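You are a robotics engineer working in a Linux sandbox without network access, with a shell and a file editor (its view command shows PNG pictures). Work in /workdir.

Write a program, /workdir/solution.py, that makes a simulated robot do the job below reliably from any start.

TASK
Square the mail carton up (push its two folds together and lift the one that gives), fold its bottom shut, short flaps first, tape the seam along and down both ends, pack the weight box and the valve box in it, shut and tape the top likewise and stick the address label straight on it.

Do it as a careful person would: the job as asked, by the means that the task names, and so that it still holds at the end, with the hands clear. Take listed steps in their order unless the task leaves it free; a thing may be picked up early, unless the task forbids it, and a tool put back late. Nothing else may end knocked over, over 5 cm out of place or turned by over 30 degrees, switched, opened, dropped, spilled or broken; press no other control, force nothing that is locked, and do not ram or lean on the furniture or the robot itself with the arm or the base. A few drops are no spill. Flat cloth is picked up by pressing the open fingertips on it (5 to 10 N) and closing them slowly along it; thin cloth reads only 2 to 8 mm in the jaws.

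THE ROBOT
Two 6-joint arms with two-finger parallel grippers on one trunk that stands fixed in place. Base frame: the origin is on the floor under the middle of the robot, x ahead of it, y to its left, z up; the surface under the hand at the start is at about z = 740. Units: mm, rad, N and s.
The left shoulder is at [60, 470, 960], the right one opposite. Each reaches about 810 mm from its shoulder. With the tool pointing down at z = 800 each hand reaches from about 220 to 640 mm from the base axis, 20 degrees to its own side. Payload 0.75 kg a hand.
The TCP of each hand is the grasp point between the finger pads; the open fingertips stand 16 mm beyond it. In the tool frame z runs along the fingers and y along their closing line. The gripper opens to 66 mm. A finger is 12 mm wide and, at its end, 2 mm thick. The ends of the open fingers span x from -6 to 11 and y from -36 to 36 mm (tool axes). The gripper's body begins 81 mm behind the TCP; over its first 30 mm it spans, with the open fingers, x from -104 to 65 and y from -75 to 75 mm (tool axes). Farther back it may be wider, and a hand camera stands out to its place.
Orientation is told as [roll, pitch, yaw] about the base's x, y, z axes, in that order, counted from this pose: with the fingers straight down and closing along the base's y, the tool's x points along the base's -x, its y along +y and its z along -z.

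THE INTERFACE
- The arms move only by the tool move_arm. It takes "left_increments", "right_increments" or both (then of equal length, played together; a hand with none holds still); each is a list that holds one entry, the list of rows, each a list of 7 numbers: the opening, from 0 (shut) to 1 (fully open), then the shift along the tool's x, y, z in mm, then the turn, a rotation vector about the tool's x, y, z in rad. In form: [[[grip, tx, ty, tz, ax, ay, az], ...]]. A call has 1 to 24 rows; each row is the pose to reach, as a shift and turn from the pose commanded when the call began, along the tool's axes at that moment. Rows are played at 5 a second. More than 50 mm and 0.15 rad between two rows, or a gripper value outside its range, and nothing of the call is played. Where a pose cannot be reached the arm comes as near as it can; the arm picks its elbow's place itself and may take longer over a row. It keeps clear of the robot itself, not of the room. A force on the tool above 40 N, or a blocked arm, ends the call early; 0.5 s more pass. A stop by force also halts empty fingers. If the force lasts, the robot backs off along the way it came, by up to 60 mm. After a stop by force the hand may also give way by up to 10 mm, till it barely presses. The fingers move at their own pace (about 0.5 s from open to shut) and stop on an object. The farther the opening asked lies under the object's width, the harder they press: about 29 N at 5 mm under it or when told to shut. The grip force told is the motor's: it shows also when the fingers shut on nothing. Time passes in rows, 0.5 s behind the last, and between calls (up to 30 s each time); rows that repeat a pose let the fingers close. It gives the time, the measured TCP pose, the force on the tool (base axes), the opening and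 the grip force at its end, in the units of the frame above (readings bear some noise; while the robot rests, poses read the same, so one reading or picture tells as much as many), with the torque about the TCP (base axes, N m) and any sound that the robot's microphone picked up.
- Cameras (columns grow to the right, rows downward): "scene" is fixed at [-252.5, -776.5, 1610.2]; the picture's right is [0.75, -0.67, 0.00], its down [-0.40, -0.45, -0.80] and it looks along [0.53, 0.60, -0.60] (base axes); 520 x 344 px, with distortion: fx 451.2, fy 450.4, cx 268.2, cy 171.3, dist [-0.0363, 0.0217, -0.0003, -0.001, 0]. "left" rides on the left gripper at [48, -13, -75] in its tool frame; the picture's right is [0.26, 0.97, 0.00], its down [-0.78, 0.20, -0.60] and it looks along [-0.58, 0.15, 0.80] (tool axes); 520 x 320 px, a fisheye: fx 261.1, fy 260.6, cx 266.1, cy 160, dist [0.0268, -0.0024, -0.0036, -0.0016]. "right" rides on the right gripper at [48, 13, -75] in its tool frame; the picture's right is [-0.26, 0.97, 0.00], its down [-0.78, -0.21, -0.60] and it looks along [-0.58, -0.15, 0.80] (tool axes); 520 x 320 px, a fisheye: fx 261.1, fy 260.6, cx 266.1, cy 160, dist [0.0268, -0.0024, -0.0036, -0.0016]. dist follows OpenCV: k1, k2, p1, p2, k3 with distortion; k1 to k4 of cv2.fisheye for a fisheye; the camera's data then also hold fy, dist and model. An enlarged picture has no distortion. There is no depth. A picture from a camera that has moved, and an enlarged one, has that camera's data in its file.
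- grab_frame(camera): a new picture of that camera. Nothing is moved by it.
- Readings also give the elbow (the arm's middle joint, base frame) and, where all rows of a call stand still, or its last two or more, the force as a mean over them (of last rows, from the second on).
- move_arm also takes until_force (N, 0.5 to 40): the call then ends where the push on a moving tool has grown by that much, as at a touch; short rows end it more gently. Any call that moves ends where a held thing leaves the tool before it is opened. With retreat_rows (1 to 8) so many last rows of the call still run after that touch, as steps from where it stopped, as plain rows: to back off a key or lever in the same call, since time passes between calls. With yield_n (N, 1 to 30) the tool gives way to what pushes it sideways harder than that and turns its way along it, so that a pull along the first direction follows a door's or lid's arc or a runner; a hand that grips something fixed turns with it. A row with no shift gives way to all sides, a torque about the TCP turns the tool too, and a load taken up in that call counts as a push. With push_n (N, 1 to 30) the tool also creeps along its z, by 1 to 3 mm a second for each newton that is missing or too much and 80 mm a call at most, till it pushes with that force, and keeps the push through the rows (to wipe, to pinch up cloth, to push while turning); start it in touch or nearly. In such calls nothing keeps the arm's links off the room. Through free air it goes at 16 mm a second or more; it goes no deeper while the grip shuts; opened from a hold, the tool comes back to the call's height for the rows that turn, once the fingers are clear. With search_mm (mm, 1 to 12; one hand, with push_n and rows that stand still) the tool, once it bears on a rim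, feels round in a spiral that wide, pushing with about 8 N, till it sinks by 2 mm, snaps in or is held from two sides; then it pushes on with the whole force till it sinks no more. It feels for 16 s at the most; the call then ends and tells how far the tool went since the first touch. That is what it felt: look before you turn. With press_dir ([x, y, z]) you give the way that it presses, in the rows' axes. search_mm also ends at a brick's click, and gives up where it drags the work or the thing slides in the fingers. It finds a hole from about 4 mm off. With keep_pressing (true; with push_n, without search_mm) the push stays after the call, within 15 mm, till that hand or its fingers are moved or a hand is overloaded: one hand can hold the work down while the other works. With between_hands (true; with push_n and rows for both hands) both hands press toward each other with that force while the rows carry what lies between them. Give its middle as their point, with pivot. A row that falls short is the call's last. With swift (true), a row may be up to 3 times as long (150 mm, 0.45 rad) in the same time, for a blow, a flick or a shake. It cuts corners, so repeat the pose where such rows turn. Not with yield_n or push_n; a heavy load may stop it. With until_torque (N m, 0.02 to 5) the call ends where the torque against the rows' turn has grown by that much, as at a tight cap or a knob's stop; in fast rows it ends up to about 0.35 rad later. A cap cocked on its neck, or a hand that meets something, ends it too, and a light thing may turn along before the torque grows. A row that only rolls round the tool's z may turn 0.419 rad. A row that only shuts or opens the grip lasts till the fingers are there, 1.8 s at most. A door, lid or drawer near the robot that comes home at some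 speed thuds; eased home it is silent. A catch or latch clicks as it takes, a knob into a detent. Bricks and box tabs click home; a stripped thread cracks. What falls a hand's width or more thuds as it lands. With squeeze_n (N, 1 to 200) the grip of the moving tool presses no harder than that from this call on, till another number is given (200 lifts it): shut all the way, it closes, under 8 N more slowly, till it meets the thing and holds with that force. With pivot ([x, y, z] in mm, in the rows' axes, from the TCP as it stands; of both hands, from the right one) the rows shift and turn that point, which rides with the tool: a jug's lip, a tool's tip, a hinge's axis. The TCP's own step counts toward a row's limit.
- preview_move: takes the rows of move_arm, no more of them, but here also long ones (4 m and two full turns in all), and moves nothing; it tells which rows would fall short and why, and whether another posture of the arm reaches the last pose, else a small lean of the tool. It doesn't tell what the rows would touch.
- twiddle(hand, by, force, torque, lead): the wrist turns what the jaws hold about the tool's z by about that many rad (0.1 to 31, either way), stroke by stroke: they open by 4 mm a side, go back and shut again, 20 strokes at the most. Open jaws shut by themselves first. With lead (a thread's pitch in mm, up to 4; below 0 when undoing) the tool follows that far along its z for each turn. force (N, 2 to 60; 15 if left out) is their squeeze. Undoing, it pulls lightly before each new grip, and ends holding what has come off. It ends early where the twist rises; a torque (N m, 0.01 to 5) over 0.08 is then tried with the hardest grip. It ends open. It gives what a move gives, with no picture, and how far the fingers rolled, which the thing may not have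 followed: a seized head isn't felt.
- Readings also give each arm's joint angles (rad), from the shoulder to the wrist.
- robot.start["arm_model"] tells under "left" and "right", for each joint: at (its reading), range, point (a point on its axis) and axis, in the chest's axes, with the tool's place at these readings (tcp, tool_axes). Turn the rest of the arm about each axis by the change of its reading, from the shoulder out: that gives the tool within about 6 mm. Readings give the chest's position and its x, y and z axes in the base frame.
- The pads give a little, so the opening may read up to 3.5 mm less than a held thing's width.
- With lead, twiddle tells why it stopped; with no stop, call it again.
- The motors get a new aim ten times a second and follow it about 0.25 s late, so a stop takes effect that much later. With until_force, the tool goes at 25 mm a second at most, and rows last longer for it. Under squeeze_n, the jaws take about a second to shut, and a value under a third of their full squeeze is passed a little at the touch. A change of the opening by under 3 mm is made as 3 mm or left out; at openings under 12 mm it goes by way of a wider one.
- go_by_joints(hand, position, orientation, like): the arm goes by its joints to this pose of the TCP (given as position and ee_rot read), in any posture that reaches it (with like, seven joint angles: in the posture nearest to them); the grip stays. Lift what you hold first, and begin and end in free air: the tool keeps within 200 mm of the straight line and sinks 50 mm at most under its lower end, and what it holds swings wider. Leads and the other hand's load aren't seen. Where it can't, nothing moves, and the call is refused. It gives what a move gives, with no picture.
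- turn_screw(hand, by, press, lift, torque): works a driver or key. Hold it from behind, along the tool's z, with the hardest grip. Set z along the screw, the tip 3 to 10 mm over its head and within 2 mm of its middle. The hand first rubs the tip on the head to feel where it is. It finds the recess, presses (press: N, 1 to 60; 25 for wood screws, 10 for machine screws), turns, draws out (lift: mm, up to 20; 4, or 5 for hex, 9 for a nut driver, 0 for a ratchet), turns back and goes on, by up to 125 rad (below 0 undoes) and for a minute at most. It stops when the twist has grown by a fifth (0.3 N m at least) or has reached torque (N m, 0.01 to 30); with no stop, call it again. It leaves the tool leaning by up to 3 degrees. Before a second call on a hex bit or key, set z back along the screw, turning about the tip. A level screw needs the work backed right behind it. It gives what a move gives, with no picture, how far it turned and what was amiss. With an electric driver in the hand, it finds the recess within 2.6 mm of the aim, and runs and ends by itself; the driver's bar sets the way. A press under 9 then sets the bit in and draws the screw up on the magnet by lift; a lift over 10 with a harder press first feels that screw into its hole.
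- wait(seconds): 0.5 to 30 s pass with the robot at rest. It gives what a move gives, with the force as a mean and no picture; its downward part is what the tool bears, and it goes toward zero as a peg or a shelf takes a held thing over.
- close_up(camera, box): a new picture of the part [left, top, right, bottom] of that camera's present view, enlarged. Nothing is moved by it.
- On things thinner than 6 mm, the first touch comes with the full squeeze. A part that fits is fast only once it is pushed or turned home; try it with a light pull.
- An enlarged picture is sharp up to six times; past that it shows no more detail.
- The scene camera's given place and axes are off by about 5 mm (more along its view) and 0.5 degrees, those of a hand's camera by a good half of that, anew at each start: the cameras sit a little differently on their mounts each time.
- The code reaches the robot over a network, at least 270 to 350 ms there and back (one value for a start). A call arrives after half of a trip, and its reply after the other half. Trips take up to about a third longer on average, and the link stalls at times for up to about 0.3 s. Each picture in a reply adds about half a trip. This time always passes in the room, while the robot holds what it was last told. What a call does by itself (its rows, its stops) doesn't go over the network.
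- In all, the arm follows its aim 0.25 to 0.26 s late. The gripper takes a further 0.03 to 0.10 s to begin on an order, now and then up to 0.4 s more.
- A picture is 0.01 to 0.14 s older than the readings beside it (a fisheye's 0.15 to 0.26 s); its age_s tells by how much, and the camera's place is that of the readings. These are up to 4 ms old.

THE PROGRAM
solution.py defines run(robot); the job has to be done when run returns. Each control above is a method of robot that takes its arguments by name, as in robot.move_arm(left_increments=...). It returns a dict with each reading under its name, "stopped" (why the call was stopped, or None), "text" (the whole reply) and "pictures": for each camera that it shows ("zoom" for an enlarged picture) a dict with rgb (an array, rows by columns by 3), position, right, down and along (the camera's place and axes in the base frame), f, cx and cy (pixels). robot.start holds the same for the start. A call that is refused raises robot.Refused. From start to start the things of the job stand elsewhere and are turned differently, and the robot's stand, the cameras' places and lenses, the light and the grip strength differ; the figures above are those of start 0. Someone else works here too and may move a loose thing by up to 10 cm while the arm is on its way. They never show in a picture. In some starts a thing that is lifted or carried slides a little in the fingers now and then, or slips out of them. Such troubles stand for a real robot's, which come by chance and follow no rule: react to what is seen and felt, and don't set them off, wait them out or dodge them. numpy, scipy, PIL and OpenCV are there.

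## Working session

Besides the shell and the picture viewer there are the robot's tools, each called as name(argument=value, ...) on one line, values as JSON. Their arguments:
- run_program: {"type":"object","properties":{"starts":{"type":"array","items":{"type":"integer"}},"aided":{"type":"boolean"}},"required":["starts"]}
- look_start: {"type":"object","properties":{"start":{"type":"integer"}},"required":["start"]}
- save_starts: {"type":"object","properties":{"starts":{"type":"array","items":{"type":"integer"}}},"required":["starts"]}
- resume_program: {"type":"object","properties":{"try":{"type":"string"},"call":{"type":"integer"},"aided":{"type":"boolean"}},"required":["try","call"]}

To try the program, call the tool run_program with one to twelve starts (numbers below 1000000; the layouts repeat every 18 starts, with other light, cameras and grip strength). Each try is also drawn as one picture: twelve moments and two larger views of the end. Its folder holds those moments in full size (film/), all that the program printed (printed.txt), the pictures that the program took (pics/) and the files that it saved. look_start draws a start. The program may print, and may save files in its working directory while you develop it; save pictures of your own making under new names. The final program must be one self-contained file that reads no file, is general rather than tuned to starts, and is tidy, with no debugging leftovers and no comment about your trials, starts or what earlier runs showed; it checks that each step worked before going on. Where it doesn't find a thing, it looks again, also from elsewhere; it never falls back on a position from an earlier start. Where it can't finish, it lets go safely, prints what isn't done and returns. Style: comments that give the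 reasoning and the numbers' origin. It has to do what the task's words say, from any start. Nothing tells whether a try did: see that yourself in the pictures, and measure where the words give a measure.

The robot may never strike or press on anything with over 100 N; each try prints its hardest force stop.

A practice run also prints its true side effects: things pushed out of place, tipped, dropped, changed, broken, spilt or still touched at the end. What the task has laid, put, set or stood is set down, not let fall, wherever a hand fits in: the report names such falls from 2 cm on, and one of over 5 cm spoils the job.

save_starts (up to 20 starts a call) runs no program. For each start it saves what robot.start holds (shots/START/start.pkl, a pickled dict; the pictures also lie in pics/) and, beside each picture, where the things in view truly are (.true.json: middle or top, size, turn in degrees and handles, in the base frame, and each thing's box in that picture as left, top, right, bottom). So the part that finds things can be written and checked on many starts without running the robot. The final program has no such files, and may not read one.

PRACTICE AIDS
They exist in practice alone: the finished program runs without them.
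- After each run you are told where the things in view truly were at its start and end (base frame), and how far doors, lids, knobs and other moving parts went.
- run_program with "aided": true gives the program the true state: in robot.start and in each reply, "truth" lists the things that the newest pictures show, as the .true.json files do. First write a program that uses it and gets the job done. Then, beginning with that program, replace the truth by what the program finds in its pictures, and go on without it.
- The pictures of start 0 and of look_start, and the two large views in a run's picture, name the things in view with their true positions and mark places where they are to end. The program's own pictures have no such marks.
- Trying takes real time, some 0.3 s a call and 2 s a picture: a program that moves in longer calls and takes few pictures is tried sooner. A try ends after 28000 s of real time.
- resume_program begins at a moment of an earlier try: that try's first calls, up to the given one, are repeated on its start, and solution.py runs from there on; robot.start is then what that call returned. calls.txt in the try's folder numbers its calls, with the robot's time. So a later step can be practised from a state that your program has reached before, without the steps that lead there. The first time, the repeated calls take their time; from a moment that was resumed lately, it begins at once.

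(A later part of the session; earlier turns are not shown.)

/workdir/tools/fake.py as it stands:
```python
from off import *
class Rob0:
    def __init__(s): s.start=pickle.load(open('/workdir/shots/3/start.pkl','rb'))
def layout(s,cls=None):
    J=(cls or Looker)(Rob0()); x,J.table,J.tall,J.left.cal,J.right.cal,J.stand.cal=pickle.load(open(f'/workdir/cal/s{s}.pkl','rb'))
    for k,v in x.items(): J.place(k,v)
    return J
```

```bash
cd /workdir && sed -n 1,280p src/7_job.py
```

```text
# ---------------------------------------------------------------------------- the job

# Only along a narrow band does the left arm reach the flaps and the right one the far end wall.
BAND = vec(405, -205, np.radians(27))
STATIONS = [vec(x, y, np.radians(yaw)) for x, y, yaw in product(range(370, 451, 10), range(-235, -140, 7),
                                                                range(16, 35, 3))]
SQUEEZE = 14      # N on a box, which is light card


def apart(a, b):
    return np.linalg.norm(a[:2] - b[:2]) + 200 * abs(a[2] - b[2])


def only(path, *legs):
    return {leg: path[leg] for leg in legs}


class Job(Looker):
    def __init__(self, robot):
        super().__init__(robot)
        self.home = None          # where the tape gun was first taken from
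        self.packed = []

    def follow(self, path, *legs, **options):
        for leg in legs:
            self.move(path[leg], **options)

    def arrived(self, within, what, *names):
        for name in names or SIDE:
            check(np.linalg.norm(self.arms[name].p - self.arms[name].aim.p) < within, what)

    def rest(self, *names):
        for name in names or SIDE:
            self.travel(name, REST[name], 1)

    def lies_free(self, body, *but):
        """The room round a thing put down as `body`; it may not reach over the table's edge."""
        points = cloud(body)
        return min(self.clearance(points, self.obstacles(*but)), on_plan(self.table, points).min() + AMPLE)

    # ------------------------------------------------------------------------ the boxes

    def take_box(self, name, hand_name, plan):
        """Takes a box by the first legs of the path plan(x), and gives that path."""
        arm, path = self.arms[hand_name], plan(self.x[name])
        self.approach(path)
        self.follow(path, 'near')
        self.settle(hand_name)
        path = plan(self.glance(name, hand_name))
        self.mark(hand_name)
        self.follow(path, 'near', 'grip', step=6)
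        self.arrived(9, f'a finger landed on the {name}', hand_name)
        self.move({hand_name: arm.aim._replace(grip=0)}, hold=6, squeeze_n=SQUEEZE)
        self.loads[hand_name] = (cloud(self.things.pop(name)) - arm.p) @ arm.R
        self.follow(path, 'lift', step=6)
        self.holds(name, hand_name)
        return path

    def holds(self, name, hand_name):
        check(abs(self.arms[hand_name].gap - BOXES[name][1][1] + 2) < 5, f'the {name} is not in the hand')

    def set_down(self, name, hand_name, path):
        self.holds(name, hand_name)
        self.follow(path, 'down', step=4)
        self.trail = {}
        del self.loads[hand_name]
        self.move({hand_name: self.arms[hand_name].aim._replace(grip=1)}, hold=2)
        self.follow(path, 'off')

    def route(self, name, goals, cost):
        """The best way for the left hand to take a box to one of the goals: plan(x), goal and room."""
        x, obstacles = self.x[name], self.obstacles(name)

        def way(grasp, floor=-np.inf):
            room = self.judge([only(carrying(name, x, x, grasp), 'above', 'grip')], obstacles, floor)
            aim = box_aim(name, x, grasp._replace(lean=0), TABLE, 0)
            load = (cloud(box(name, x)) - aim.p) @ aim.R
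            # A box that is held off its middle hangs down, so it can only be drawn along the table.
            ways = product(goals, (0, -40, 50, 100, 150), (10, 55, 100) if abs(grasp.shift) < 20 else (10,))
            return best(ways, lambda w, floor: self.judge([carrying(name, x, w[0], grasp, *w[1:])], obstacles, floor, load),
                        lambda w: cost(w[0]) + abs(w[1]) / 60 + w[2] / 12, floor, min(room, 12))

        grasps = [Grasp(*g) for g in product((0, 15, -15, 30, -30, 45, -45), (0.15, 0.4, -0.15, -0.4), (0, np.pi),
                                             (0, 0.25, -0.25, 0.45, -0.45))]
        grasp, room = best(grasps, lambda grasp, floor: way(grasp, floor)[1],
                           lambda g: 0.1 * abs(g.shift) + 5 * abs(g.pitch - 0.15) + 16 * abs(g.lean), ample=12)
        goal, back, up = way(grasp)[0]
        return partial(carrying, name, goal=goal, grasp=grasp, back=back, up=up), goal, room

    def carry(self, name, plan, goal, room):
        check(room > -5, f'there is no way to take the {name}')
        path = self.take_box(name, 'left', plan)
        self.follow(path, 'carry', step=14, twist=0.08)
        self.set_down(name, 'left', path)
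        self.place(name, goal)

    def clear_boxes(self):
        """The boxes lie where the left hand has to work, so they are put beyond the feeder."""
        left = max(self.x['label'][1] + 110, 200)
        places = [vec(x, left + y, yaw) for x, y, yaw in product((300, 365, 430), range(20, 250, 45), (0, np.pi / 2))]
        while waiting := [name for name in BOXES if self.x[name][1] < left]:
            routes = {}
            for name in waiting:
                if self.tries:
                    self.look(name, 'left')
                free = [p for p in places if self.lies_free(box(name, p), name) >= AMPLE
                        and distance(cloud(box(name, p)), self.obstacles(name)) > 55]
                # The first box goes farthest, which leaves the way open for the second.
                routes[name] = self.route(name, free, lambda p: (abs(p[0] - 340) + p[1] * (3 - 2 * len(waiting))) / 40)
            name = max(waiting, key=lambda name: min(routes[name][2], 8) - self.x[name][0] / 100)
            self.carry(name, *routes[name])

    def pack(self, name):
        """The left hand cannot reach down into the carton, so it hands each box on by way of the table."""
        carton = Place(self.x['carton'], UPRIGHT)
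        base = TABLE + CARD + sum(BOXES[other][1][2] for other in self.packed)

        def plan(x):
            return packing(name, x, carton, base)

        def room(x, floor=-np.inf):
            return self.judge([only(plan(x), 'above', 'grip', 'lift')], self.obstacles(name), floor)

        self.rest('right')
        if room(self.look(name, 'left')) < 3:
            places = [vec(x, y, yaw) for x, y, yaw in product(range(270, 400, 15), range(0, 100, 15), (0, 0.5, 1))]
            rooms = {tuple(p): min(room(p, 0), self.lies_free(box(name, p), name)) for p in places}
            places = sorted(places, key=lambda p: -rooms[tuple(p)])[:20]
            self.carry(name, *self.route(name, places, lambda p: -rooms[tuple(p)]))
        self.rest('left')
        carton = Place(self.look('carton', 'right', stay=('left',)), UPRIGHT)
        path = self.take_box(name, 'right', plan)
        self.follow(path, 'carry')
        self.holds(name, 'right')
        self.settle('right')
        self.follow(path, 'lower', step=12)
        self.settle('right')
        self.set_down(name, 'right', path)
        self.packed.append(name)

    # ------------------------------------------------------------------------ moving the carton

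    def work(self, stage, x):
        """The paths that a stage of the job takes with the carton at x."""
        carton = Place(x, UPRIGHT if 'top' in stage else BOTTOM_UP)
        hold = turning(x, x, (int('top' in stage),) * 2)
        if 'short' in stage:
            return [hold, folding_short(carton)] + [spreading(carton)] * ('top' in stage)
        if 'seal' in stage:
            return [hold, taping(carton, GUN_HELD, 6), folding_long(carton, -25 * ('top' in stage))]
        return [hold]

    def station(self, stage, getting_there, obstacles):
        """Where the stage has the most room."""
        def room(x, floor):
            ends = np.array([Place(x, 0).at(0, y, 0) for y in (-LONG, LONG)])
            value = min(AMPLE, on_plan(self.table, ends).min() - 10)
            return min(value, self.judge(self.work(stage, x) + [getting_there(x)], obstacles, floor)
                       if value > floor else value)

        return best(STATIONS, room, lambda x: apart(x, BAND) / 30)

    def handle(self, plan, goal, height):
        """Moves the carton between both hands along the path plan(x), to stand at the goal."""
        x = self.x['carton']
        path = plan(x)
        room = self.room_for([path], solid(standing(np.r_[goal, np.zeros(4)], height), goal[2]))
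        if room(self.things['tape gun'], -np.inf) < min(6, self.judge([path], None)):
            self.take_gun()
            self.lay_gun(self.gun_place(room))
        self.approach(path)
        self.follow(path, 'near')
        self.settle(*SIDE)
        path = plan(self.glance('carton', *SIDE))
        self.mark(*SIDE)
        self.follow(path, 'near', 'press', step=5)
        for leg, step in (('lift', 8), ('turn', 16), ('down', 6)):
            span = np.linalg.norm(self.left.point() - self.right.point())
            check(abs(span - 2 * END) < 9, 'the carton is not between the hands')
            self.follow(path, leg, step=step)
        self.trail = {}
        folds = x[4:] if height == self.height else np.zeros(3)
        self.height = height
        self.place('carton', np.r_[goal, 0, folds])
        self.follow(path, 'off', step=10)

    def bring(self, stage):
        """Looks at the carton and, if the stage is short of room there, shifts it to a better place."""
        x, obstacles = self.look('carton', *SIDE), self.obstacles('carton', 'tape gun')
        room = self.judge(self.work(stage, x), obstacles)
        if room < 10:
            turned = (int(self.height == UPRIGHT),) * 2
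            goal, better = self.station(stage, lambda goal: only(turning(x, goal, turned), 'turn'), obstacles)
            if better > room + 4:
                self.handle(lambda x: turning(x, goal, turned), goal, self.height)
                x = self.look('carton', *SIDE)
        return Place(x, self.height)

    def squaring_room(self, x, shift, lean, obstacles, floor):
        """The room to square the carton up at x and to take it between the hands afterwards."""
        after = vec(*Place(x, 0).at(0, -shift, 0)[:2], x[2], np.pi / 2)
        paths = [squaring(x, shift, lean), only(standing_up(after, after), 'above', 'near', 'lift')]
        room = min(self.clearance(cloud(solid(lying(pose), x[2])), obstacles) for pose in (x, after))
        return min(room, self.judge(paths, obstacles, floor)) if room > floor else room

    def lay_out(self):
        """Drags the flat carton, if need be, to where both hands have room at its folds."""
        x = self.look('carton', *SIDE) if self.tries else self.x['carton']
        fixed, bulk = self.obstacles('carton', 'tape gun'), self.things['tape gun']

        def room(option, floor, obstacles=fixed):
            goal, shift, lean, near = option
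            ends = np.array([Place(goal, 0).at(0, y, 0) for y in (140, -310)])
            value = min(on_plan(self.table, ends).min() - 30, self.squaring_room(goal, shift, lean, obstacles, floor))
            if goal is not x and value > floor:
                passing = self.clearance(cloud(solid(flat((x + goal) / 2), (x + goal)[2] / 2)), obstacles)
                value = min(value, passing + 6, self.judge([dragging(x, goal, near)], obstacles, floor - 10) + 10)
            if obstacles is fixed and value > max(floor, 10):     # the gun can be set aside, at a price
                value = min(value, max(10, room(option, 10, bulk)))
            return value

        goals = [vec(*p, x[3]) for p in product(range(350, 460, 25), range(-200, 0, 22), np.arange(-1, 4) * 0.12)]
        options = [*product([x], (20, 60, 100), (0.3, 0.4), [0]), *product(goals, (20, 60), (0.3, 0.4), (0, 70, 105))]
        option, free = best(options, room, lambda o: (o[0] is not x) * 5 + o[3] / 100 + 20 * o[2] + apart(o[0], x) / 60)
        goal, shift, lean, near = option
        if room(option, 0, bulk) < min(8, free - 2):
            self.take_gun()
            self.lay_gun(self.gun_place(lambda bulk, floor: room(option, floor, bulk)))
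        if goal is not x:
            path = dragging(x, goal, near)
            self.approach(path)
            self.follow(path, 'near')
            self.settle(*SIDE)
            path = dragging(self.glance('carton', *SIDE), goal, near)
            self.follow(path, 'near', 'press', 'drag', step=8, twist=0.03)
            self.place('carton', goal)
            self.follow(path, 'off')
            x = self.look('carton', *SIDE)
            check(self.squaring_room(x, shift, lean, self.obstacles('carton'), 0) > 3, 'the carton did not slide along')

    def square_up(self):
        x = self.look('carton', *SIDE) if self.tries else self.x['carton']
        if x[3] > 1.48:
            return
        obstacles = self.obstacles('carton')
        option = best(product(range(0, 121, 20), (0.3, 0.4, 0.5)),
                      lambda o, floor: self.squaring_room(x, *o, obstacles, floor),
                      lambda o: abs(o[0] - 60) / 40 + 20 * o[1])[0]
        path = squaring(x, *option)
        self.approach(path)
        self.follow(path, 'near')
        self.settle(*SIDE)
        x = self.glance('carton', *SIDE)
        # The right fingertip finds the notch only within 2 mm of the right height.
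        path = squaring(x, *option, (10, 8, 12, 6.5, 13.5)[self.tries])
        self.mark(*SIDE)
        self.follow(path, 'near', 'low', step=5)
        self.settle('right', within=1)
        self.follow(path, 'back up', 'press', step=4)
        for leg, angle in (('lift', 23), ('open', 90)):
            self.follow(path, leg, step=7)
            span = np.linalg.norm(np.subtract(*[self.arms[name].point(FOLD_TIPS[name]) for name in SIDE]))
            a = max(np.radians(angle), x[3])
            check(abs(span - np.hypot(237 + 167 * np.cos(a), 167 * np.sin(a))) < 7 + angle / 9, 'the fold did not give')
        self.trail = {}
        self.place('carton', (*Place(x, 0).at(0, -option[0], 0)[:2], x[2], np.pi / 2))
        self.follow(path, 'pin', step=3)
        self.follow(path, 'leave')
        self.rest('left')
        self.follow(path, 'over', step=10)
        for _ in range(2):        # the creases creep: held this long, they spring back by 44 degrees
            self.wait(24)
        self.follow(path, 'back', 'off', step=10)
        check(self.look('carton', *SIDE)[3] > 1.45, 'the carton did not stay square')

    def stand_up(self):
        x = self.look('carton', *SIDE) if self.tries else self.x['carton']
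        goal = self.station('bottom short', lambda goal: only(standing_up(x, goal), 'turn', 'off'),
                            self.obstacles('carton', 'tape gun'))[0]
```

```bash
cd /workdir && sed -n 281,540p src/7_job.py; cat src/dev.py src/hook.py tools/mk.py tools/dry2.py tools/smoke.py tools/ed.py tools/par.sh
```

```text
        self.handle(lambda x: standing_up(x, goal), goal, BOTTOM_UP)

    def turn_over(self):
        x = self.look('carton', *SIDE)
        goal = self.station('top short', lambda goal: only(turning(x, goal, (0, 1)), 'turn'),
                            self.obstacles('carton', 'tape gun'))[0]
        self.handle(lambda x: turning(x, goal, (0, 1)), goal, UPRIGHT)

    # ------------------------------------------------------------------------ the flaps

    def fold(self, path, what):
        self.approach(path)
        self.follow(path, 'near')
        self.settle(*SIDE)
        self.mark(*SIDE)
        self.follow(path, 'fold', step=7)
        self.arrived(14, f'the {what} flaps did not fold')
        self.trail = {}

    def fold_short(self, end):
        path = folding_short(self.bring(end + ' short'))
        self.fold(path, 'short')
        self.wait(12)             # after this long they spring back no less
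        self.follow(path, 'back', 'off', step=12)
        self.place('carton', np.r_[self.x['carton'][:4], 1.6, self.x['carton'][5:]])

    def spread(self):
        path = spreading(self.bring('top short'))
        self.fold(path, 'long')
        self.wait(4)
        self.follow(path, 'off', step=12)
        self.place('carton', np.r_[self.x['carton'][:5], -0.5, -0.5])
        check(self.look('carton', *SIDE)[5:].max() < -0.25, 'the long flaps did not stay open')

    # ------------------------------------------------------------------------ the tape

    def take_gun(self):
        x = self.look('tape gun', 'right')
        path = gun_lifting(x)
        self.approach(path)
        self.follow(path, 'near')
        self.settle('right')
        x = self.glance('tape gun', 'right')
        self.home = x if self.home is None else self.home
        path = gun_lifting(x)
        self.mark('right')
        self.follow(path, 'near', 'grip', step=6)
        self.arrived(9, 'a finger landed on the tape gun', 'right')
        self.move({'right': self.right.aim._replace(grip=0)}, hold=6, squeeze_n=SQUEEZE)
        self.holds_gun()
        self.follow(path, 'lift', step=8, twist=0.06)
        self.move({'right': self.right.aim}, hold=4, squeeze_n=200)
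        self.holds_gun()
        self.trail = {}
        del self.things['tape gun']
        self.loads['right'] = cloud(moved(GUN_BULK, *gun_in_hand(GUN_HELD)))

    def holds_gun(self):
        check(17 < self.right.gap < 30, 'the tape gun is not in the hand')

    def lay_gun(self, x):
        """Its nose meets the table first, and it pivots back in the jaws as the hand comes upright."""
        path = gun_lifting(x)
        down = {'down': {'right': path['lift']['right'][::-1] + [path['grip']['right'][0]._replace(grip=0)]}}
        self.approach(down)
        self.follow(down, 'down', step=8, twist=0.06)
        del self.loads['right']
        self.right.tip = TIP
        self.place('tape gun', x)
        self.follow(path, 'grip', hold=3)
        self.follow(path, 'above', step=15)

    def gun_place(self, room_beside):
        """The place nearest to the gun's own that leaves room; room_beside(shape, floor) tells how much."""
        def room(x, floor):
            bulk = gun(x, GUN_BULK)
            value = min(self.lies_free(bulk, 'tape gun') - 6, self.judge([gun_lifting(x)], self.obstacles('tape gun'), floor))
            return min(value, room_beside(bulk, floor)) if value > floor else value

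        places = [self.home + (x, y, 0) for x, y in product(range(-100, 61, 20), range(-240, 21, 20))]
        return best(places, room, lambda x: np.linalg.norm(x - self.home) / 25)[0]

    def room_for(self, paths, body):
        """How much room a shape leaves for the paths and for a body."""
        return lambda bulk, floor: min(distance(cloud(bulk), body) - 6, self.judge(paths, bulk, floor))

    def gun_held(self):
        """How the gun sits in the jaws, from the red of its handle and hub."""
        def model(x):
            origin, axes = gun_in_hand(x)
            return [moved(GUN_RED, self.right.point(origin), self.right.R @ axes)]

        views = [self.view(name) for name in SIDE] + [self.close_up(model(GUN_HELD)[0].middle[1], 130)]
        found = fit(views, model, GUN_HELD, vec(0.15, 12, 1, 6), gates=(24, 16, 10, 6, 4, 3, 3))
        check(found.points > 40 and found.wrong < 0.2, 'the tape gun is not to be seen in the hand')
        return found.x

    def tape(self):
        """Runs the gun over the carton and tells whether the tape took.

        While it takes, it rips off the roll twice on a wall and 12 times on the seam; at a gap it snaps.
        """
        carton, force = Place(self.x['carton'], self.height), 6 + min(self.tries, 2)
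        self.approach(taping(carton, GUN_HELD, force), 'right')
        self.settle('right')
        held = self.gun_held()
        origin, axes = gun_in_hand(held)
        self.right.tip = origin + axes @ ROLLER
        path = taping(carton, held, force)
        self.follow(path, 'near')
        self.settle('right')
        sounds = []
        for legs in (('touch', 'up'), ('corner', 'start', 'pin', 'along'), ('over', 'press', 'down')):
            self.heard = []
            for leg in legs:
                for name, aims in path[leg].items():
                    for aim in aims:      # a reply names three sounds at most
                        self.move({name: aim}, step=12 if name == 'left' else 5)
            sounds.append(self.heard)
        self.follow(path, 'cut', step=8)
        self.follow(path, 'off')
        return all(heard.count('rip') >= n for heard, n in zip(sounds, (2, 12, 2))) and 'snap' not in sounds[1]

    def seal(self, end):
        """Folds the long flaps, which the left hand then holds shut, and tapes the seam."""
        carton = self.bring(end + ' seal')
        path = folding_long(carton, min(90, np.degrees(self.x['carton'][5:].min())) - 3)
        self.fold(path, 'long')
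        self.follow(path, 'apart', 'span', 'off', step=8)
        self.place('carton', np.r_[self.x['carton'][:4], (np.pi / 2,) * 3])
        self.look('carton', 'right', stay=('left',))
        self.take_gun()
        taped = self.tape()
        later = self.work('top seal', self.x['carton']) if end == 'bottom' else []
        self.lay_gun(self.gun_place(self.room_for(later[:1], self.things['carton'])))
        check(taped, 'the tape did not take all along')

    def return_gun(self):
        if np.linalg.norm(self.x['tape gun'][:2] - self.home[:2]) > 25:
            bulk, x = gun(self.home, GUN_BULK), self.look('carton', *SIDE)

            def room(goal, floor):
                body = solid(self.model('carton')(np.r_[goal, x[3:]]), goal[2])
                value = min(AMPLE, distance(cloud(bulk), body) - 10)
                for path, obstacles in ((gun_lifting(self.home), body), (turning(x, goal, (1, 1)), self.obstacles('carton'))):
                    value = min(value, self.judge([path], obstacles, floor)) if value > floor else value
                return value

            if room(x[:3], 0) < 5:
                goal = best(STATIONS, room)[0]
                self.handle(lambda x: turning(x, goal, (1, 1)), goal, UPRIGHT)
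                self.rest('left')
            self.take_gun()
            self.lay_gun(self.home)
        x = self.look('tape gun', 'right')
        check(np.linalg.norm(x[:2] - self.home[:2]) < 40 and abs(x[2] - self.home[2]) < 0.4, 'the gun is out of place')

    # ------------------------------------------------------------------------ the label

    def stick_label(self):
        carton = Place(self.look('carton', *SIDE), UPRIGHT)
        self.rest('right')
        x = self.look('label', 'left')

        def room(option, floor):
            value = self.judge([peeling(x, option[1])], self.obstacles('label'), floor)
            return min(value, self.judge([labelling(carton, *option)], self.obstacles('carton'), floor))

        across, skew = best(product((-42, 42), np.arange(-6, 7) * 0.1), room, lambda o: 15 * abs(o[1]))[0]
        path = peeling(x, skew)
        self.approach(path)
        self.follow(path, 'near', step=15)
        self.settle('left')
        self.follow(path, 'grip', step=5)
        self.move({'left': self.left.aim._replace(grip=0)}, hold=4, squeeze_n=200)
        self.follow(path, 'peel', step=8)
        path = labelling(carton, across, skew)
        self.approach(path, 'left')
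        self.settle('left')
        self.outlook('right', self.left.point(), 260)
        self.view('right'); self.view('left'); self.close_up(self.left.point(), 120)
        self.follow(path, 'lay', step=5)
        self.approach(path, 'right')
        self.follow(path, 'press', step=10)
        self.follow(path, 'half', step=6)
        self.follow(path, 'open', hold=2)
        self.follow(path, 'out', 'wipe', step=7)
        self.follow(path, 'off')
        self.look('carton', *SIDE)

    # ------------------------------------------------------------------------ the whole

    def steps(self):
        return [('find the things', self.survey),
                ('put the boxes aside', self.clear_boxes),
                ('lay the carton out', self.lay_out),
                ('square the carton up', self.square_up),
                ('stand it on end', self.stand_up),
                ('fold the short bottom flaps', partial(self.fold_short, 'bottom')),
                ('shut and tape the bottom', partial(self.seal, 'bottom')),
                ('turn it upright', self.turn_over),
                ('spread the top flaps', self.spread),
                *[('pack the ' + name, partial(self.pack, name)) for name in BOXES],
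                ('fold the short top flaps', partial(self.fold_short, 'top')),
                ('shut and tape the top', partial(self.seal, 'top')),
                ('stick the label on', self.stick_label),
                ('put the tape gun back', self.return_gun),
                ('take the hands away', self.rest)]

    def back_out(self, name):
        """Takes a hand back along its fingers, and up, until it is clear."""
        arm = self.arms[name]
        aims = [Aim(arm.p + far * unit(up * UP - arm.R[:, 2]), arm.R, arm.grip)
                for far, up in product((10, 50, 110, 190), (0.4, 1.5))]
        obstacles, load = self.obstacles(), self.loads.get(name)
        aim, room = best(aims, lambda aim, floor: self.rehearse(name, [aim], obstacles, load, floor)[0],
                         lambda aim: np.linalg.norm(aim.p - arm.p) / 30)
        self.move({name: aim}, step=12)

    def recover(self):
        """Puts down what is held and brings both hands to rest, as far as each part of that goes."""
        with suppress(Trouble):
            self.retrace()
        for name in ('right', 'left'):
            if 'tape gun' in self.things or name == 'left':
                self.loads.pop(name, None)
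            with suppress(Trouble):
                self.back_out(name)
        if 'right' in self.loads:
            with suppress(Trouble):
                self.lay_gun(self.x['tape gun'])
        for name in self.x:
            if name not in self.packed:
                self.place(name, self.x[name])
        with suppress(Trouble):
            self.rest()

    def attempt(self, step):
        for self.tries in range(5):
            try:
                return step()
            except (Trouble, self.robot.Refused) as trouble:
                last = trouble
                print(f'Trouble: {trouble}.')
                self.recover()
        raise last


def run(robot):
    job = Job(robot)
    steps = job.steps()
    for done, (_, step) in enumerate(steps):
        try:
            job.attempt(step)
        except (Trouble, robot.Refused):
            print('Not done:', ', '.join(name for name, _ in steps[done:]) + '.')
            return


# ======================================================================= development harness
import pickle, base64, traceback, json, zlib, sys, time
np.set_printoptions(precision=1, suppress=True, linewidth=200)
D = np.degrees
def log(*a):
    with open('log.txt', 'a') as f: print(*a, file=f)
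def kpose(new):
    P=[];Q=[]
    for k,t in new.items():
        w=k.split()
        if k=='mail carton': P.append(vec(0,0,-86.75)); Q.append(t['centre'])
        elif w[:2]==['mail','carton'] and w[2]!='inside':
            p={'left':vec(0,121.75,0),'right':vec(0,-121.75,0),'front':vec(0,0,-86.75),'back':vec(0,0,86.75)}[w[2]]
            if w[3]=='wall': P.append(p); Q.append(t['centre'])
            else: P.append(p+vec((47 if p[1] else 51)*(1 if w[3]=='top' else -1),0,0)); Q.append(t['pivot'])
    if 'mail carton' not in new or len(P)<3: return None
    P,Q=np.array(P),np.array(Q); R=Rotation.align_vectors(Q-Q.mean(0),P-P.mean(0))[0].as_matrix()
    return Q.mean(0)-R@P.mean(0),R
class Spy:
    def __init__(s, robot):
        s.robot=robot; s.start=robot.start; s.Refused=robot.Refused; s.job=None; s.n=0; s.truth={}; s.new={}; s.pics=[]; s.pending=None; s.clock=robot.start.get('clock',0); s.see(robot.start); s.lastct=''; s.t0=time.process_time()
    def see(s,r):
        if 'truth' in r: s.new={t['name']:t for t in r['truth']}; s.truth.update(s.new)
    def ct(s):
        n=s.new; o=[]
        if 'mail carton' in n:
            t=n['mail carton']; k=kpose(n); w=[x['now'] for m,x in n.items() if m.endswith('wall') and 'now' in x]
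            if k and w and abs(w[0]-90)<15: o.append('K%s y%.0f t%s'%(k[0].round().astype(int),t['yaw']+90,t['tilt']))
            else: o.append(f"C{[int(x) for x in t['centre']]} y{t['yaw']+90:.0f} t{t['tilt']}")
        for k in sorted(n):
            if 'now' in n[k] and 'back wall' not in k and 'right wall' not in k: o.append(''.join(w[0] for w in k.split()[2:])[:2]+f"{n[k]['now']:.0f}")
        return ' '.join(o)
    def flush(s):
        if not s.pending: return
        name,where,r,hands=s.pending; s.pending=None; o=f"{s.n:3d} {s.clock:5.0f} {where}"
        for h in hands:
            a=s.job.arms[h]; o+=f" {h[0]}{a.p.round().astype(int)} e{(a.p-a.aim.p).round().astype(int)} F{np.round(r[h+'_wrist_force']).astype(int)} g{a.gap}"
            if np.linalg.norm(a.p-a.aim.p)>22 or np.abs(a.q-a.now).max()>.3: o+=f" FAR q{D(a.q).round().astype(int)} now{D(a.now).round().astype(int)} "+' '.join(l for l in r['text'].split('\n') if not l.startswith(('left_','right_','clock','chest','truth')))[:200]
        o+=''.join(' '+l for l in r.get('text','').split('\n') if 'heard' in l)
        if r.get('stopped'): o+=' STOPPED '+r['stopped'][:90]
        c=s.ct()
        if c!=s.lastct and c[:1] in ('K','C'): o+=' | '+c; s.lastct=c
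        log(' '.join(o.split()).replace('[ ','['))
    def __getattr__(s,name):
        def call(**k):
            s.flush(); fr=[f for f in traceback.extract_stack() if f.filename==run.__code__.co_filename and JOBLINE<f.lineno<DEVLINE]
            r=getattr(s.robot,name)(**k); s.n+=1; s.see(r); s.clock=r.get('clock',s.clock)
            if name in ('grab_frame','close_up'):
                c=k['camera']; a=s.job.arms.get(c); pic=r['pictures']['zoom' if name=='close_up' else c]
                s.pics.append(dict(n=s.n,step=s.step,cam=c,pic={**pic,'rgb':cv2.imencode('.png',np.uint8(pic['rgb']))[1].tobytes()},reply={x:y for x,y in (r if 'left_position' in r else s.last).items() if x not in('pictures','text','truth')},truth=s.new,cal={h:m.cal.copy() for h,m in {**s.job.arms,'scene':s.job.stand}.items()}))
            if 'left_position' in r: s.last=r
            s.pending=(name,(name[:4]+':'+k.get('camera','')+' ' if name!='move_arm' else '')+'/'.join(f'{f.name}:{f.lineno-JOBLINE}' for f in fr[-2:]),r,[h for h in SIDE if h+'_increments' in k])
            return r
        return call
def state(job):
    d={k:v for k,v in job.__dict__.items() if k not in ('robot','arms','left','right','stand','first') and not callable(v)}
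    d['things']={k:tuple(v) for k,v in job.things.items()}
    return d,{h:dict(a.__dict__) for h,a in job.arms.items()},job.stand.cal
def run(robot):
    spy=Spy(robot); spy.step='init'; spy.last=robot.start; job=Job(spy); spy.job=job; skip=None; marks={}
    if RESUME:
        skip,(d,arms,cal),spy.n=pickle.loads(zlib.decompress(base64.b64decode(RESUME))); job.__dict__.update(d); job.stand.cal=cal; job.things={k:Shape(*v) for k,v in job.things.items()}
        for h,a in job.arms.items(): a.__dict__.update(arms[h])
        job.take(robot.start)
    spy.marks=marks
    if 'HOOK' in globals(): HOOK(job,spy)
    try:
        if skip is not None and skip>=50: spy.step='resumed'; skip-=49; AFTER(job,spy,skip-1)
        for i,(name,step) in enumerate(job.steps()):
            if skip is not None and i<skip: continue
            spy.flush(); spy.step=name; spy.i=i
            try: marks[i]=pickle.dumps((i,state(job),spy.n))
            except Exception as e: log('NOMARK',e)
            if UPTO is not None and i>=UPTO: break
            log('=====',i,name,'cpu %.0f'%(time.process_time()-spy.t0))
            job.attempt(step) if hasattr(job,'attempt') else step()
        spy.flush(); log('===== END')
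    except Exception:
        spy.flush(); log('===== FAILED',''.join(traceback.format_exc().splitlines(True)[-5:]))
    pickle.dump(marks,open('marks.pkl','wb')); pickle.dump(spy.pics,open('views.pkl','wb')); json.dump(spy.truth,open('truth.json','w'))

def tdiff(spy,job,name,x):
    t=spy.new.get({'carton':'mail carton','label':'address label','tape gun':'red tape gun'}.get(name,name))
    if not t: return 'unseen'
    if name=='carton' and job.height:
        k=kpose(spy.new)
        if not k: return 'nok'
        y=k[1][:,1]; return 'err %s'%np.r_[x[:2]-k[0][:2],D(shortest(x[2]-np.arctan2(-y[0],y[1])))]
    return 'err %s'%np.r_[x[:2]-t['centre'][:2],D(shortest(x[2]-np.radians(t['yaw']+90*(name in('carton','label')))))]
def HOOK(job,spy):
    global find,fit
    find0,fit0=find,fit; last=[None]
    def find(*a): last[0]=find0(*a); return last[0]
    def fit(*a,**k): last[0]=fit0(*a,**k); return last[0]
    def wrap(n,after):
        f=getattr(job,n)
        def g(*a,**k):
            r=None
            try: r=f(*a,**k); return r
            finally:
                spy.flush()
                try: after(r,*a,**k)
                except Exception as e: log('HOOKERR',n,repr(e))
        setattr(job,n,g)
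    def looked(r,name,*h,**k):
        f=last[0]
        if f: log(' '.join(f"@ look {name} {np.r_[f.x[:2],D(f.x[2:])].round().astype(int)} {tdiff(spy,job,name,f.x)} n{f.points} w{f.wrong:.2f} s{max(f.sigma[:2]):.1f} | {spy.ct() if name=='carton' else ''}".split()).replace('[ ','['))
    wrap('look',looked)
    def held(r):
        t=spy.new.get('red tape gun'); a=job.right; f=last[0]
        o='' if not t else 'true c %s h %s'%(a.R.T@(t['centre']-a.p),a.R.T@(t['handles'][0]-a.p))
        og,ax=gun_in_hand(f.x); log('@ held',np.r_[D(f.x[0]),f.x[1:]],'n',f.points,'w%.2f'%f.wrong,'sig',np.r_[D(f.sigma[0]),f.sigma[1:]],'est c',og,'h',og+ax@vec(-88,-17.6,0),o)
    wrap('gun_held',held)
    wrap('calibrate',lambda r,v:log('@ cal',*[tdiff(spy,job,n,x) for n,x in job.x.items()]))
    wrap('carry',lambda r,name,plan,goal,room:log('@ carry',name,plan.keywords,room))
    rec=job.recover
    def recover():
        spy.flush(); e=sys.exc_info(); log('@ TROUBLE',e[1],[f'{f.name}:{f.lineno-JOBLINE}' for f in traceback.extract_tb(e[2]) if f.lineno<DEVLINE][1:]); rec()
    job.recover=recover
    tape=job.tape
    def taped():
        spy.flush(); spy.marks[50+getattr(spy,'i',0)]=pickle.dumps((50+getattr(spy,'i',0),state(job),spy.n)); r=tape(); spy.flush(); log('@ taped',r); return r
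    job.tape=taped
    if 'EXP' in globals(): EXP(job,spy)
def AFTER(job,spy,i):
    job.tape(); job.lay_gun(job.x['tape gun']); job.look('carton',*SIDE)
#!/usr/bin/env python3
"""mk.py final | mk.py [upto=N] [from=TRY:STEP] [hook] : builds solution.py"""
import sys,glob,pickle,base64,zlib,os
src=[open(f).read() for f in sorted(glob.glob('/workdir/src/[1-7]_*.py'))]; main=''.join(src)
a=dict(x.split('=') if '=' in x else (x,1) for x in sys.argv[1:])
if 'final' not in a:
    res=None
    if 'from' in a:
        t,s=a['from'].split(':'); d=glob.glob(f'/workdir/runs/{t}*')[0]; raw=pickle.load(open(d+'/marks.pkl','rb'))[int(s)]; res=base64.b64encode(zlib.compress(raw)).decode()
        print(d.split('/')[-1],'call',pickle.loads(raw)[2])
    main+=open('/workdir/src/dev.py').read()+f"JOBLINE={''.join(src[:6]).count(chr(10))}; DEVLINE={main.count(chr(10))+1}; UPTO={a.get('upto')}; RESUME={res!r}\n"
    main+=open('/workdir/src/hook.py').read() if os.path.exists('/workdir/src/hook.py') else ''
    if 'exp' in a: main+=open('/workdir/src/exp.py').read()
open('/workdir/solution.py','w').write(main)
"""dry2.py layouts... : kinematic dry run with perfect vision"""
from fake import *
import traceback
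class KRob:
    Refused=KeyError
    def __init__(s): s.start=Rob0().start
class Dry(Job):
    n=0; rows=0
    def play(s,tracks,**o):
        s.n+=1+len(next(iter(tracks.values())))//24; s.rows+=len(next(iter(tracks.values())))
        for k,pts in enumerate(zip(*tracks.values())):
            for h,(q,g,f) in zip(tracks,pts):
                a=s.arms[h]; a.q=a.now=q; a.grip=g; a.push=f
            if k%2 and k<len(tracks[h])-1: continue
            H={h:moved(hand(h,round(a.grip,1))[0],a.p,a.R) for h,a in s.arms.items()}
            for h in tracks:
                a=s.arms[h]; o='left' if h=='right' else 'right'; P=hand(h,round(a.grip,1))[1]
                if h in s.loads and s.where[0] in 'ta': P=np.vstack([P,s.loads[h]])
                P=a.p+P@a.R.T; pts_=s.arms[o].chain(s.arms[o].q)[3]; F=np.linspace(pts_[2],pts_[3],8)
                d={'hand':distance(P,H[o]),'fore':np.linalg.norm(P[:,None]-F,axis=2).min()-35,'plat':distance(P,PLATFORM),'slack':slack(a.q),'easel':s.clearance(P,PLATFORM) }
                if d['easel']==d['plat']: del d['easel']
                if s.where=='travel': del d['slack']
                for n_,b in s.things.items():
                    if s.where=='travel' or n_!='carton' and not (n_ in BOXES and n_==s.cur) and not (n_=='tape gun' and 'gun' in s.where) and not (n_=='label' and 'label' in s.where): d[n_+('T' if s.where=='travel' else '')]=distance(P,b)
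                for n_,v in d.items():
                    key=h[0]+':'+n_
                    if v<s.worst.get(key,(6,))[0]: s.worst[key]=(v,s.where)
    def move(s,*a,**k):
        s.where=[f.name for f in traceback.extract_stack() if f.filename=='src' and f.name not in('follow','fold')][-1]; return Job.move(s,*a,**k)
    def swing(s,*a): s.where='travel'; return Job.swing(s,*a)
    def wait(s,t): s.rows+=5*t
    def view(s,c): s.rows+=5
    def close_up(s,*a): s.rows+=5
    def holds(s,*a): pass
    def holds_gun(s): pass
    def gun_held(s): return GUN_HELD
    def take_box(s,name,*a): s.cur=name; return Job.take_box(s,name,*a)
    def look(s,name,*hands,stay=()):
        x=s.x[name]; points=corners(s.model(name)(x)).reshape(-1,3); point,radius=(points.min(0)+points.max(0))/2,np.ptp(points,axis=0).max()/2
        for h in hands: s.outlook(h,point,200+radius)
        s.rows+=5*(len(hands+stay)+1); return x
    def handle(s,plan,goal,h): s.note.append('%s>%d,%d,%d'%({UPRIGHT:'U',BOTTOM_UP:'B'}[h],*goal[:2],D(goal[2])+.5)); return Job.handle(s,plan,goal,h)
    def lay_gun(s,x): s.note.append('gun%s'%(x-s.home)[:2].astype(int)); return Job.lay_gun(s,x)
    def carry(s,name,plan,goal,room): k=plan.keywords; (room<11 or k['grasp'][0] or k['grasp'][3] or s.height) and s.note.append(name[0]+'%s g%s b%d u%d r%d'%((goal*(1,1,57.3)).astype(int),','.join('%.2g'%v for v in k['grasp']),k['back'],k['up'],room)); Job.carry(s,name,plan,goal,room)
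_check=check
def check(ok,what):
    if not any(w in what for w in ('did not give','should be','did not take')): _check(ok,what)
import off; off.check=check
_sq=squaring
def squaring(x,sh,le,h=12,fl=(0,0)): off.OPT=(sh,le); return _sq(x,sh,le,h)
off.squaring=squaring
upto=int(sys.argv[1])
for L in map(int,sys.argv[2:]):
    J=layout(L,Dry); J.robot=KRob(); J.cur=None; t0=time.time()
    for h,a in J.arms.items(): a.q=a.now=REST[h]
    o=[]
    for i,(name,step) in list(enumerate(J.steps()))[1:upto]:
        J.worst={}; J.note=[]; t1=time.time()
        try: step(); err=''
        except Trouble as e: err=' TROUBLE %s @%s'%(e,[f.name for f in traceback.extract_tb(e.__traceback__)][1:-2])
        if i==3 and off.OPT[1]>.3: J.note.append(str(off.OPT))
        if i==2 and J.x['carton'][0]%25==0: J.note.append('drag%s'%(J.x['carton'][:3]*(1,1,57.3)).astype(int))
        w=' '.join(f'{k}={v:.0f}@{p}' for k,(v,p) in J.worst.items())
        if w or J.note or err: o.append(f" |{i}: {' '.join(J.note)} {w}{err}"+(' (%ds)'%(time.time()-t1) if time.time()-t1>25 else ''))
        if err: break
    print('L',L,'cpu %.0f'%(time.time()-t0),'robot %.0f s'%(J.rows/5+J.n*.9),''.join(o).replace('[ ','[').replace('  ',' '),flush=True)
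import runpy,pickle,os,sys
os.makedirs('/tmp/smoke',exist_ok=True); os.chdir('/tmp/smoke')
if os.path.exists('log.txt'): os.remove('log.txt')
class Stop(Exception): pass
class R:
    class Refused(Exception): pass
    start=pickle.load(open('/workdir/shots/3/start.pkl','rb'))
    def __getattr__(s,n):
        def f(**k): raise Stop('first call '+n)
        return f
g=runpy.run_path('/workdir/solution.py')
try: g['run'](R())
except Stop as e: print('ok',e)
if os.path.exists('log.txt'): print(open('log.txt').read().strip().split('\n')[-1])
def sub(p,*pairs):
    p='/workdir/src/'+p; s=open(p).read()
    for a,b in zip(pairs[::2],pairs[1::2]):
        assert s.count(a)==1,(p,a,s.count(a)); s=s.replace(a,b)
    open(p,'w').write(s)
def between(p,a,b,new):
    p='/workdir/src/'+p; s=open(p).read(); assert s.count(a)==1,(a,s.count(a)); i=s.index(a); j=s.index(b,i+1) if b else len(s)
    open(p,'w').write(s[:i]+new+s[j:])
#!/bin/bash
# par.sh script args -- layouts
cd /workdir/tools; export OMP_NUM_THREADS=1 OPENBLAS_NUM_THREADS=1; A=(); while [ "$1" != "--" ]; do A+=("$1"); shift; done; shift
L=("$@"); [ $# = 0 ] && L=($(seq 0 17)); rm -f /tmp/par_*; printf '%s\n' "${L[@]}" | xargs -P2 -I{} sh -c "timeout 500 python3 ${A[*]} {} > /tmp/par_{} 2>&1"; for l in "${L[@]}"; do cat /tmp/par_$l; done
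```

```bash
cd /workdir && ls runs | tail -5; cat tools/sum.sh tools/lg.sh tools/w.sh tools/unf.py tools/res.py; tools/sum.sh 074 'TROUBLE|=====' 120 | head -80
```

```text
073_start3
073_start5
074_start0
074_start3
074_start8
#!/bin/bash
# sum.sh RUN [regex] : the marked lines of each start's log
for d in $(ls -d /workdir/runs/$1_*/ | sort -V); do echo "## $(basename $d)"; grep -E "${2:-TROUBLE|FAILED|Error|STOPPED|END}" $d/log.txt | cut -c1-${3:-200}; done
#!/bin/bash
# lg.sh RUN START FROMSTEP [TOSTEP] [cols]: log lines of steps, without picture calls and plain travel
f=$(ls -d /workdir/runs/$1_start$2)/log.txt
awk -v a=$3 -v b=${4:-$3} '/^===== [0-9]/{on=($2>=a && $2<=b)} on' $f | grep -vE '^[0-9]+ [0-9]+ (grab|clos)' | sed -E 's/ g66\.[0-9]//g; s/attempt:[0-9]+\///; s/\/follow:[0-9]+//' | cut -c1-${5:-190}
#!/bin/bash
# w.sh RUN START FROMCALL TOCALL [cols]: compact log window
awk -v a=$3 -v b=$4 '/^[0-9]+ /{on=($1>=a && $1<=b)} on' /workdir/runs/$1_start$2/log.txt | grep -vE '^[0-9]+ [0-9]+ (grab|clos)' | sed -E 's/ g6[56]\.[0-9]//g; s/attempt:[0-9]+\///; s/\/follow:[0-9]+//; s/ (left|right) joints allow[^]]*\]//g; s/stops so far: [0-9]+, the hardest at [0-9]+ N//; s/ t90//; s/ [bflr][bt]-?0\b//g; s/^([0-9]+) [0-9]+ ([a-z_]+:-?[0-9]+\/)?/\1 /; s/stopped in row//' | cut -c1-${5:-170}
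"""unf.py RUN n1,n2.. : unfolded near wall / top / far wall of each view, pose from the truth"""
from off import *
def kpose(new):
    P=[];Q=[]
    for k,t in new.items():
        w=k.split()
        if k=='mail carton': P.append(vec(0,0,-86.75)); Q.append(t['centre'])
        elif w[:2]==['mail','carton'] and w[2]!='inside':
            p={'left':vec(0,121.75,0),'right':vec(0,-121.75,0),'front':vec(0,0,-86.75),'back':vec(0,0,86.75)}[w[2]]
            if w[3]=='wall': P.append(p); Q.append(t['centre'])
            else: P.append(p+vec((47 if p[1] else 51)*(1 if w[3]=='top' else -1),0,0)); Q.append(t['pivot'])
    P,Q=np.array(P),np.array(Q); R=Rotation.align_vectors(Q-Q.mean(0),P-P.mean(0))[0].as_matrix()
    return Q.mean(0)-R@P.mean(0),R
def unfold(v,c,half=70):
    s,x=np.meshgrid(np.arange(-END-110,END+110),np.arange(-half,half)); s=s.ravel()
    P=np.column_stack([x.ravel(),np.clip(s,-END,END),FACE-np.maximum(abs(s)-END,0)]); N=np.where((abs(s)>END)[:,None],np.outer(np.sign(s),(0,1,0)),UP)@c.R.T
    P=c.p+P@c.R.T; uv,ok=v.pixels(P); ok&=(unit(v.place()[0]-P)*N).sum(1)>.1
    o=cv2.remap(v.rgb,*np.float32(uv.T).reshape(2,2*half,-1),cv2.INTER_LINEAR)*ok.reshape(2*half,-1,1).astype(np.uint8)
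    for k in (110,int(110+2*END)): o[:8,k]=o[-8:,k]=255
    for k in range(0,110,20): o[:4,110-k]=o[:4,int(110+2*END)+k]=255
    return o
if __name__=='__main__':
    ims=[]
    for run,ns in zip(sys.argv[1::2],sys.argv[2::2]):
        V,M,T=load(run,ns=eval('['+ns+']')); new={}
        for v in V: new.update(v.truth)
        p,R=kpose(new); y=R[:,1]; x=np.r_[p[:2],shortest(np.arctan2(-y[0],y[1])),0,[1.57]*3]; h=UPRIGHT if p[2]<830 else BOTTOM_UP
        f=fit(V,lambda x:[standing(x,h)],x,np.r_[ANYWHERE,.05,.01,.01,.01]); ims+=[unfold(v,Place(f.x,h)) for v in V]
    ims+=[ims[0]*0]*(-len(ims)%3); cv2.imwrite('/workdir/pics/m.png',np.vstack([np.hstack(ims[i:i+3]) for i in range(0,len(ims),3)])[...,::-1])
import sys; sys.path.insert(0,'/workdir/tools')
from fake import *
def resume(run,step,cls=Job):
    i,(d,arms,cal),n=pickle.loads(pickle.load(open(f'/workdir/runs/{run}/marks.pkl','rb'))[step])
    J=cls(Rob0()); J.__dict__.update(d); J.stand.cal=cal; J.things={k:Shape(*v) for k,v in J.things.items()}
    for h,a in J.arms.items(): a.__dict__.update(arms[h])
    return J
if __name__=='__main__':
    class S(Job):
        def swing(s,name,way,grip):
            print(name,D(s.arms[name].q).round(),[D(q).round() for q in way]); raise SystemExit
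    J=resume('073_start10',4,S); print(D(J.right.q).round()); J.stand_up()
## 074_start0
===== 0 find the things cpu 0
===== 1 put the boxes aside cpu 10
===== 2 lay the carton out cpu 11
===== 3 square the carton up cpu 11
===== 4 stand it on end cpu 13
===== 5 fold the short bottom flaps cpu 14
===== 6 shut and tape the bottom cpu 16
===== 7 turn it upright cpu 37
===== 8 spread the top flaps cpu 40
===== 9 pack the weight box cpu 43
===== 10 pack the valve box cpu 47
===== 11 fold the short top flaps cpu 50
===== 12 shut and tape the top cpu 52
@ TROUBLE an arm fell short ['seal:408', 'fold:294', 'settle:-1111', 'arrive:-1115', 'check:-1404']
@ TROUBLE the long flaps did not fold ['seal:408', 'fold:297', 'arrived:31', 'check:-1404']
@ TROUBLE the tape did not take all along ['seal:416', 'check:-1404']
===== 13 stick the label on cpu 82
===== 14 put the tape gun back cpu 85
===== 15 take the hands away cpu 85
===== END
## 074_start3
===== 0 find the things cpu 0
===== 1 put the boxes aside cpu 9
===== 2 lay the carton out cpu 11
===== 3 square the carton up cpu 15
===== 4 stand it on end cpu 17
===== 5 fold the short bottom flaps cpu 18
===== 6 shut and tape the bottom cpu 20
@ TROUBLE an arm was stopped on its way ['seal:412', 'take_gun:331', 'follow:27', 'move:-1140', 'play:-1169', 'check:-14
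===== 7 turn it upright cpu 59
===== 8 spread the top flaps cpu 61
===== 9 pack the weight box cpu 64
@ TROUBLE the weight box has moved ['pack:133', 'take_box:50', 'glance:-2', 'check:-1404']
===== 10 pack the valve box cpu 70
===== 11 fold the short top flaps cpu 73
===== 12 shut and tape the top cpu 76
@ TROUBLE an arm fell short ['seal:408', 'fold:294', 'settle:-1111', 'arrive:-1115', 'check:-1404']
@ TROUBLE the long flaps did not fold ['seal:408', 'fold:297', 'arrived:31', 'check:-1404']
===== 13 stick the label on cpu 99
===== 14 put the tape gun back cpu 102
===== 15 take the hands away cpu 103
===== END
## 074_start8
===== 0 find the things cpu 0
===== 1 put the boxes aside cpu 10
===== 2 lay the carton out cpu 11
===== 3 square the carton up cpu 54
===== 4 stand it on end cpu 56
===== 5 fold the short bottom flaps cpu 58
===== 6 shut and tape the bottom cpu 59
===== 7 turn it upright cpu 79
@ TROUBLE the carton is not between the hands ['turn_over:287', 'handle:180', 'check:-1404']
===== 8 spread the top flaps cpu 87
===== 9 pack the weight box cpu 90
===== 10 pack the valve box cpu 93
===== 11 fold the short top flaps cpu 96
===== 12 shut and tape the top cpu 97
@ TROUBLE an arm fell short ['seal:408', 'fold:294', 'settle:-1111', 'arrive:-1115', 'check:-1404']
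@ TROUBLE the long flaps did not fold ['seal:408', 'fold:297', 'arrived:31', 'check:-1404']
===== 13 stick the label on cpu 133
===== 14 put the tape gun back cpu 137
===== 15 take the hands away cpu 138
===== END
```

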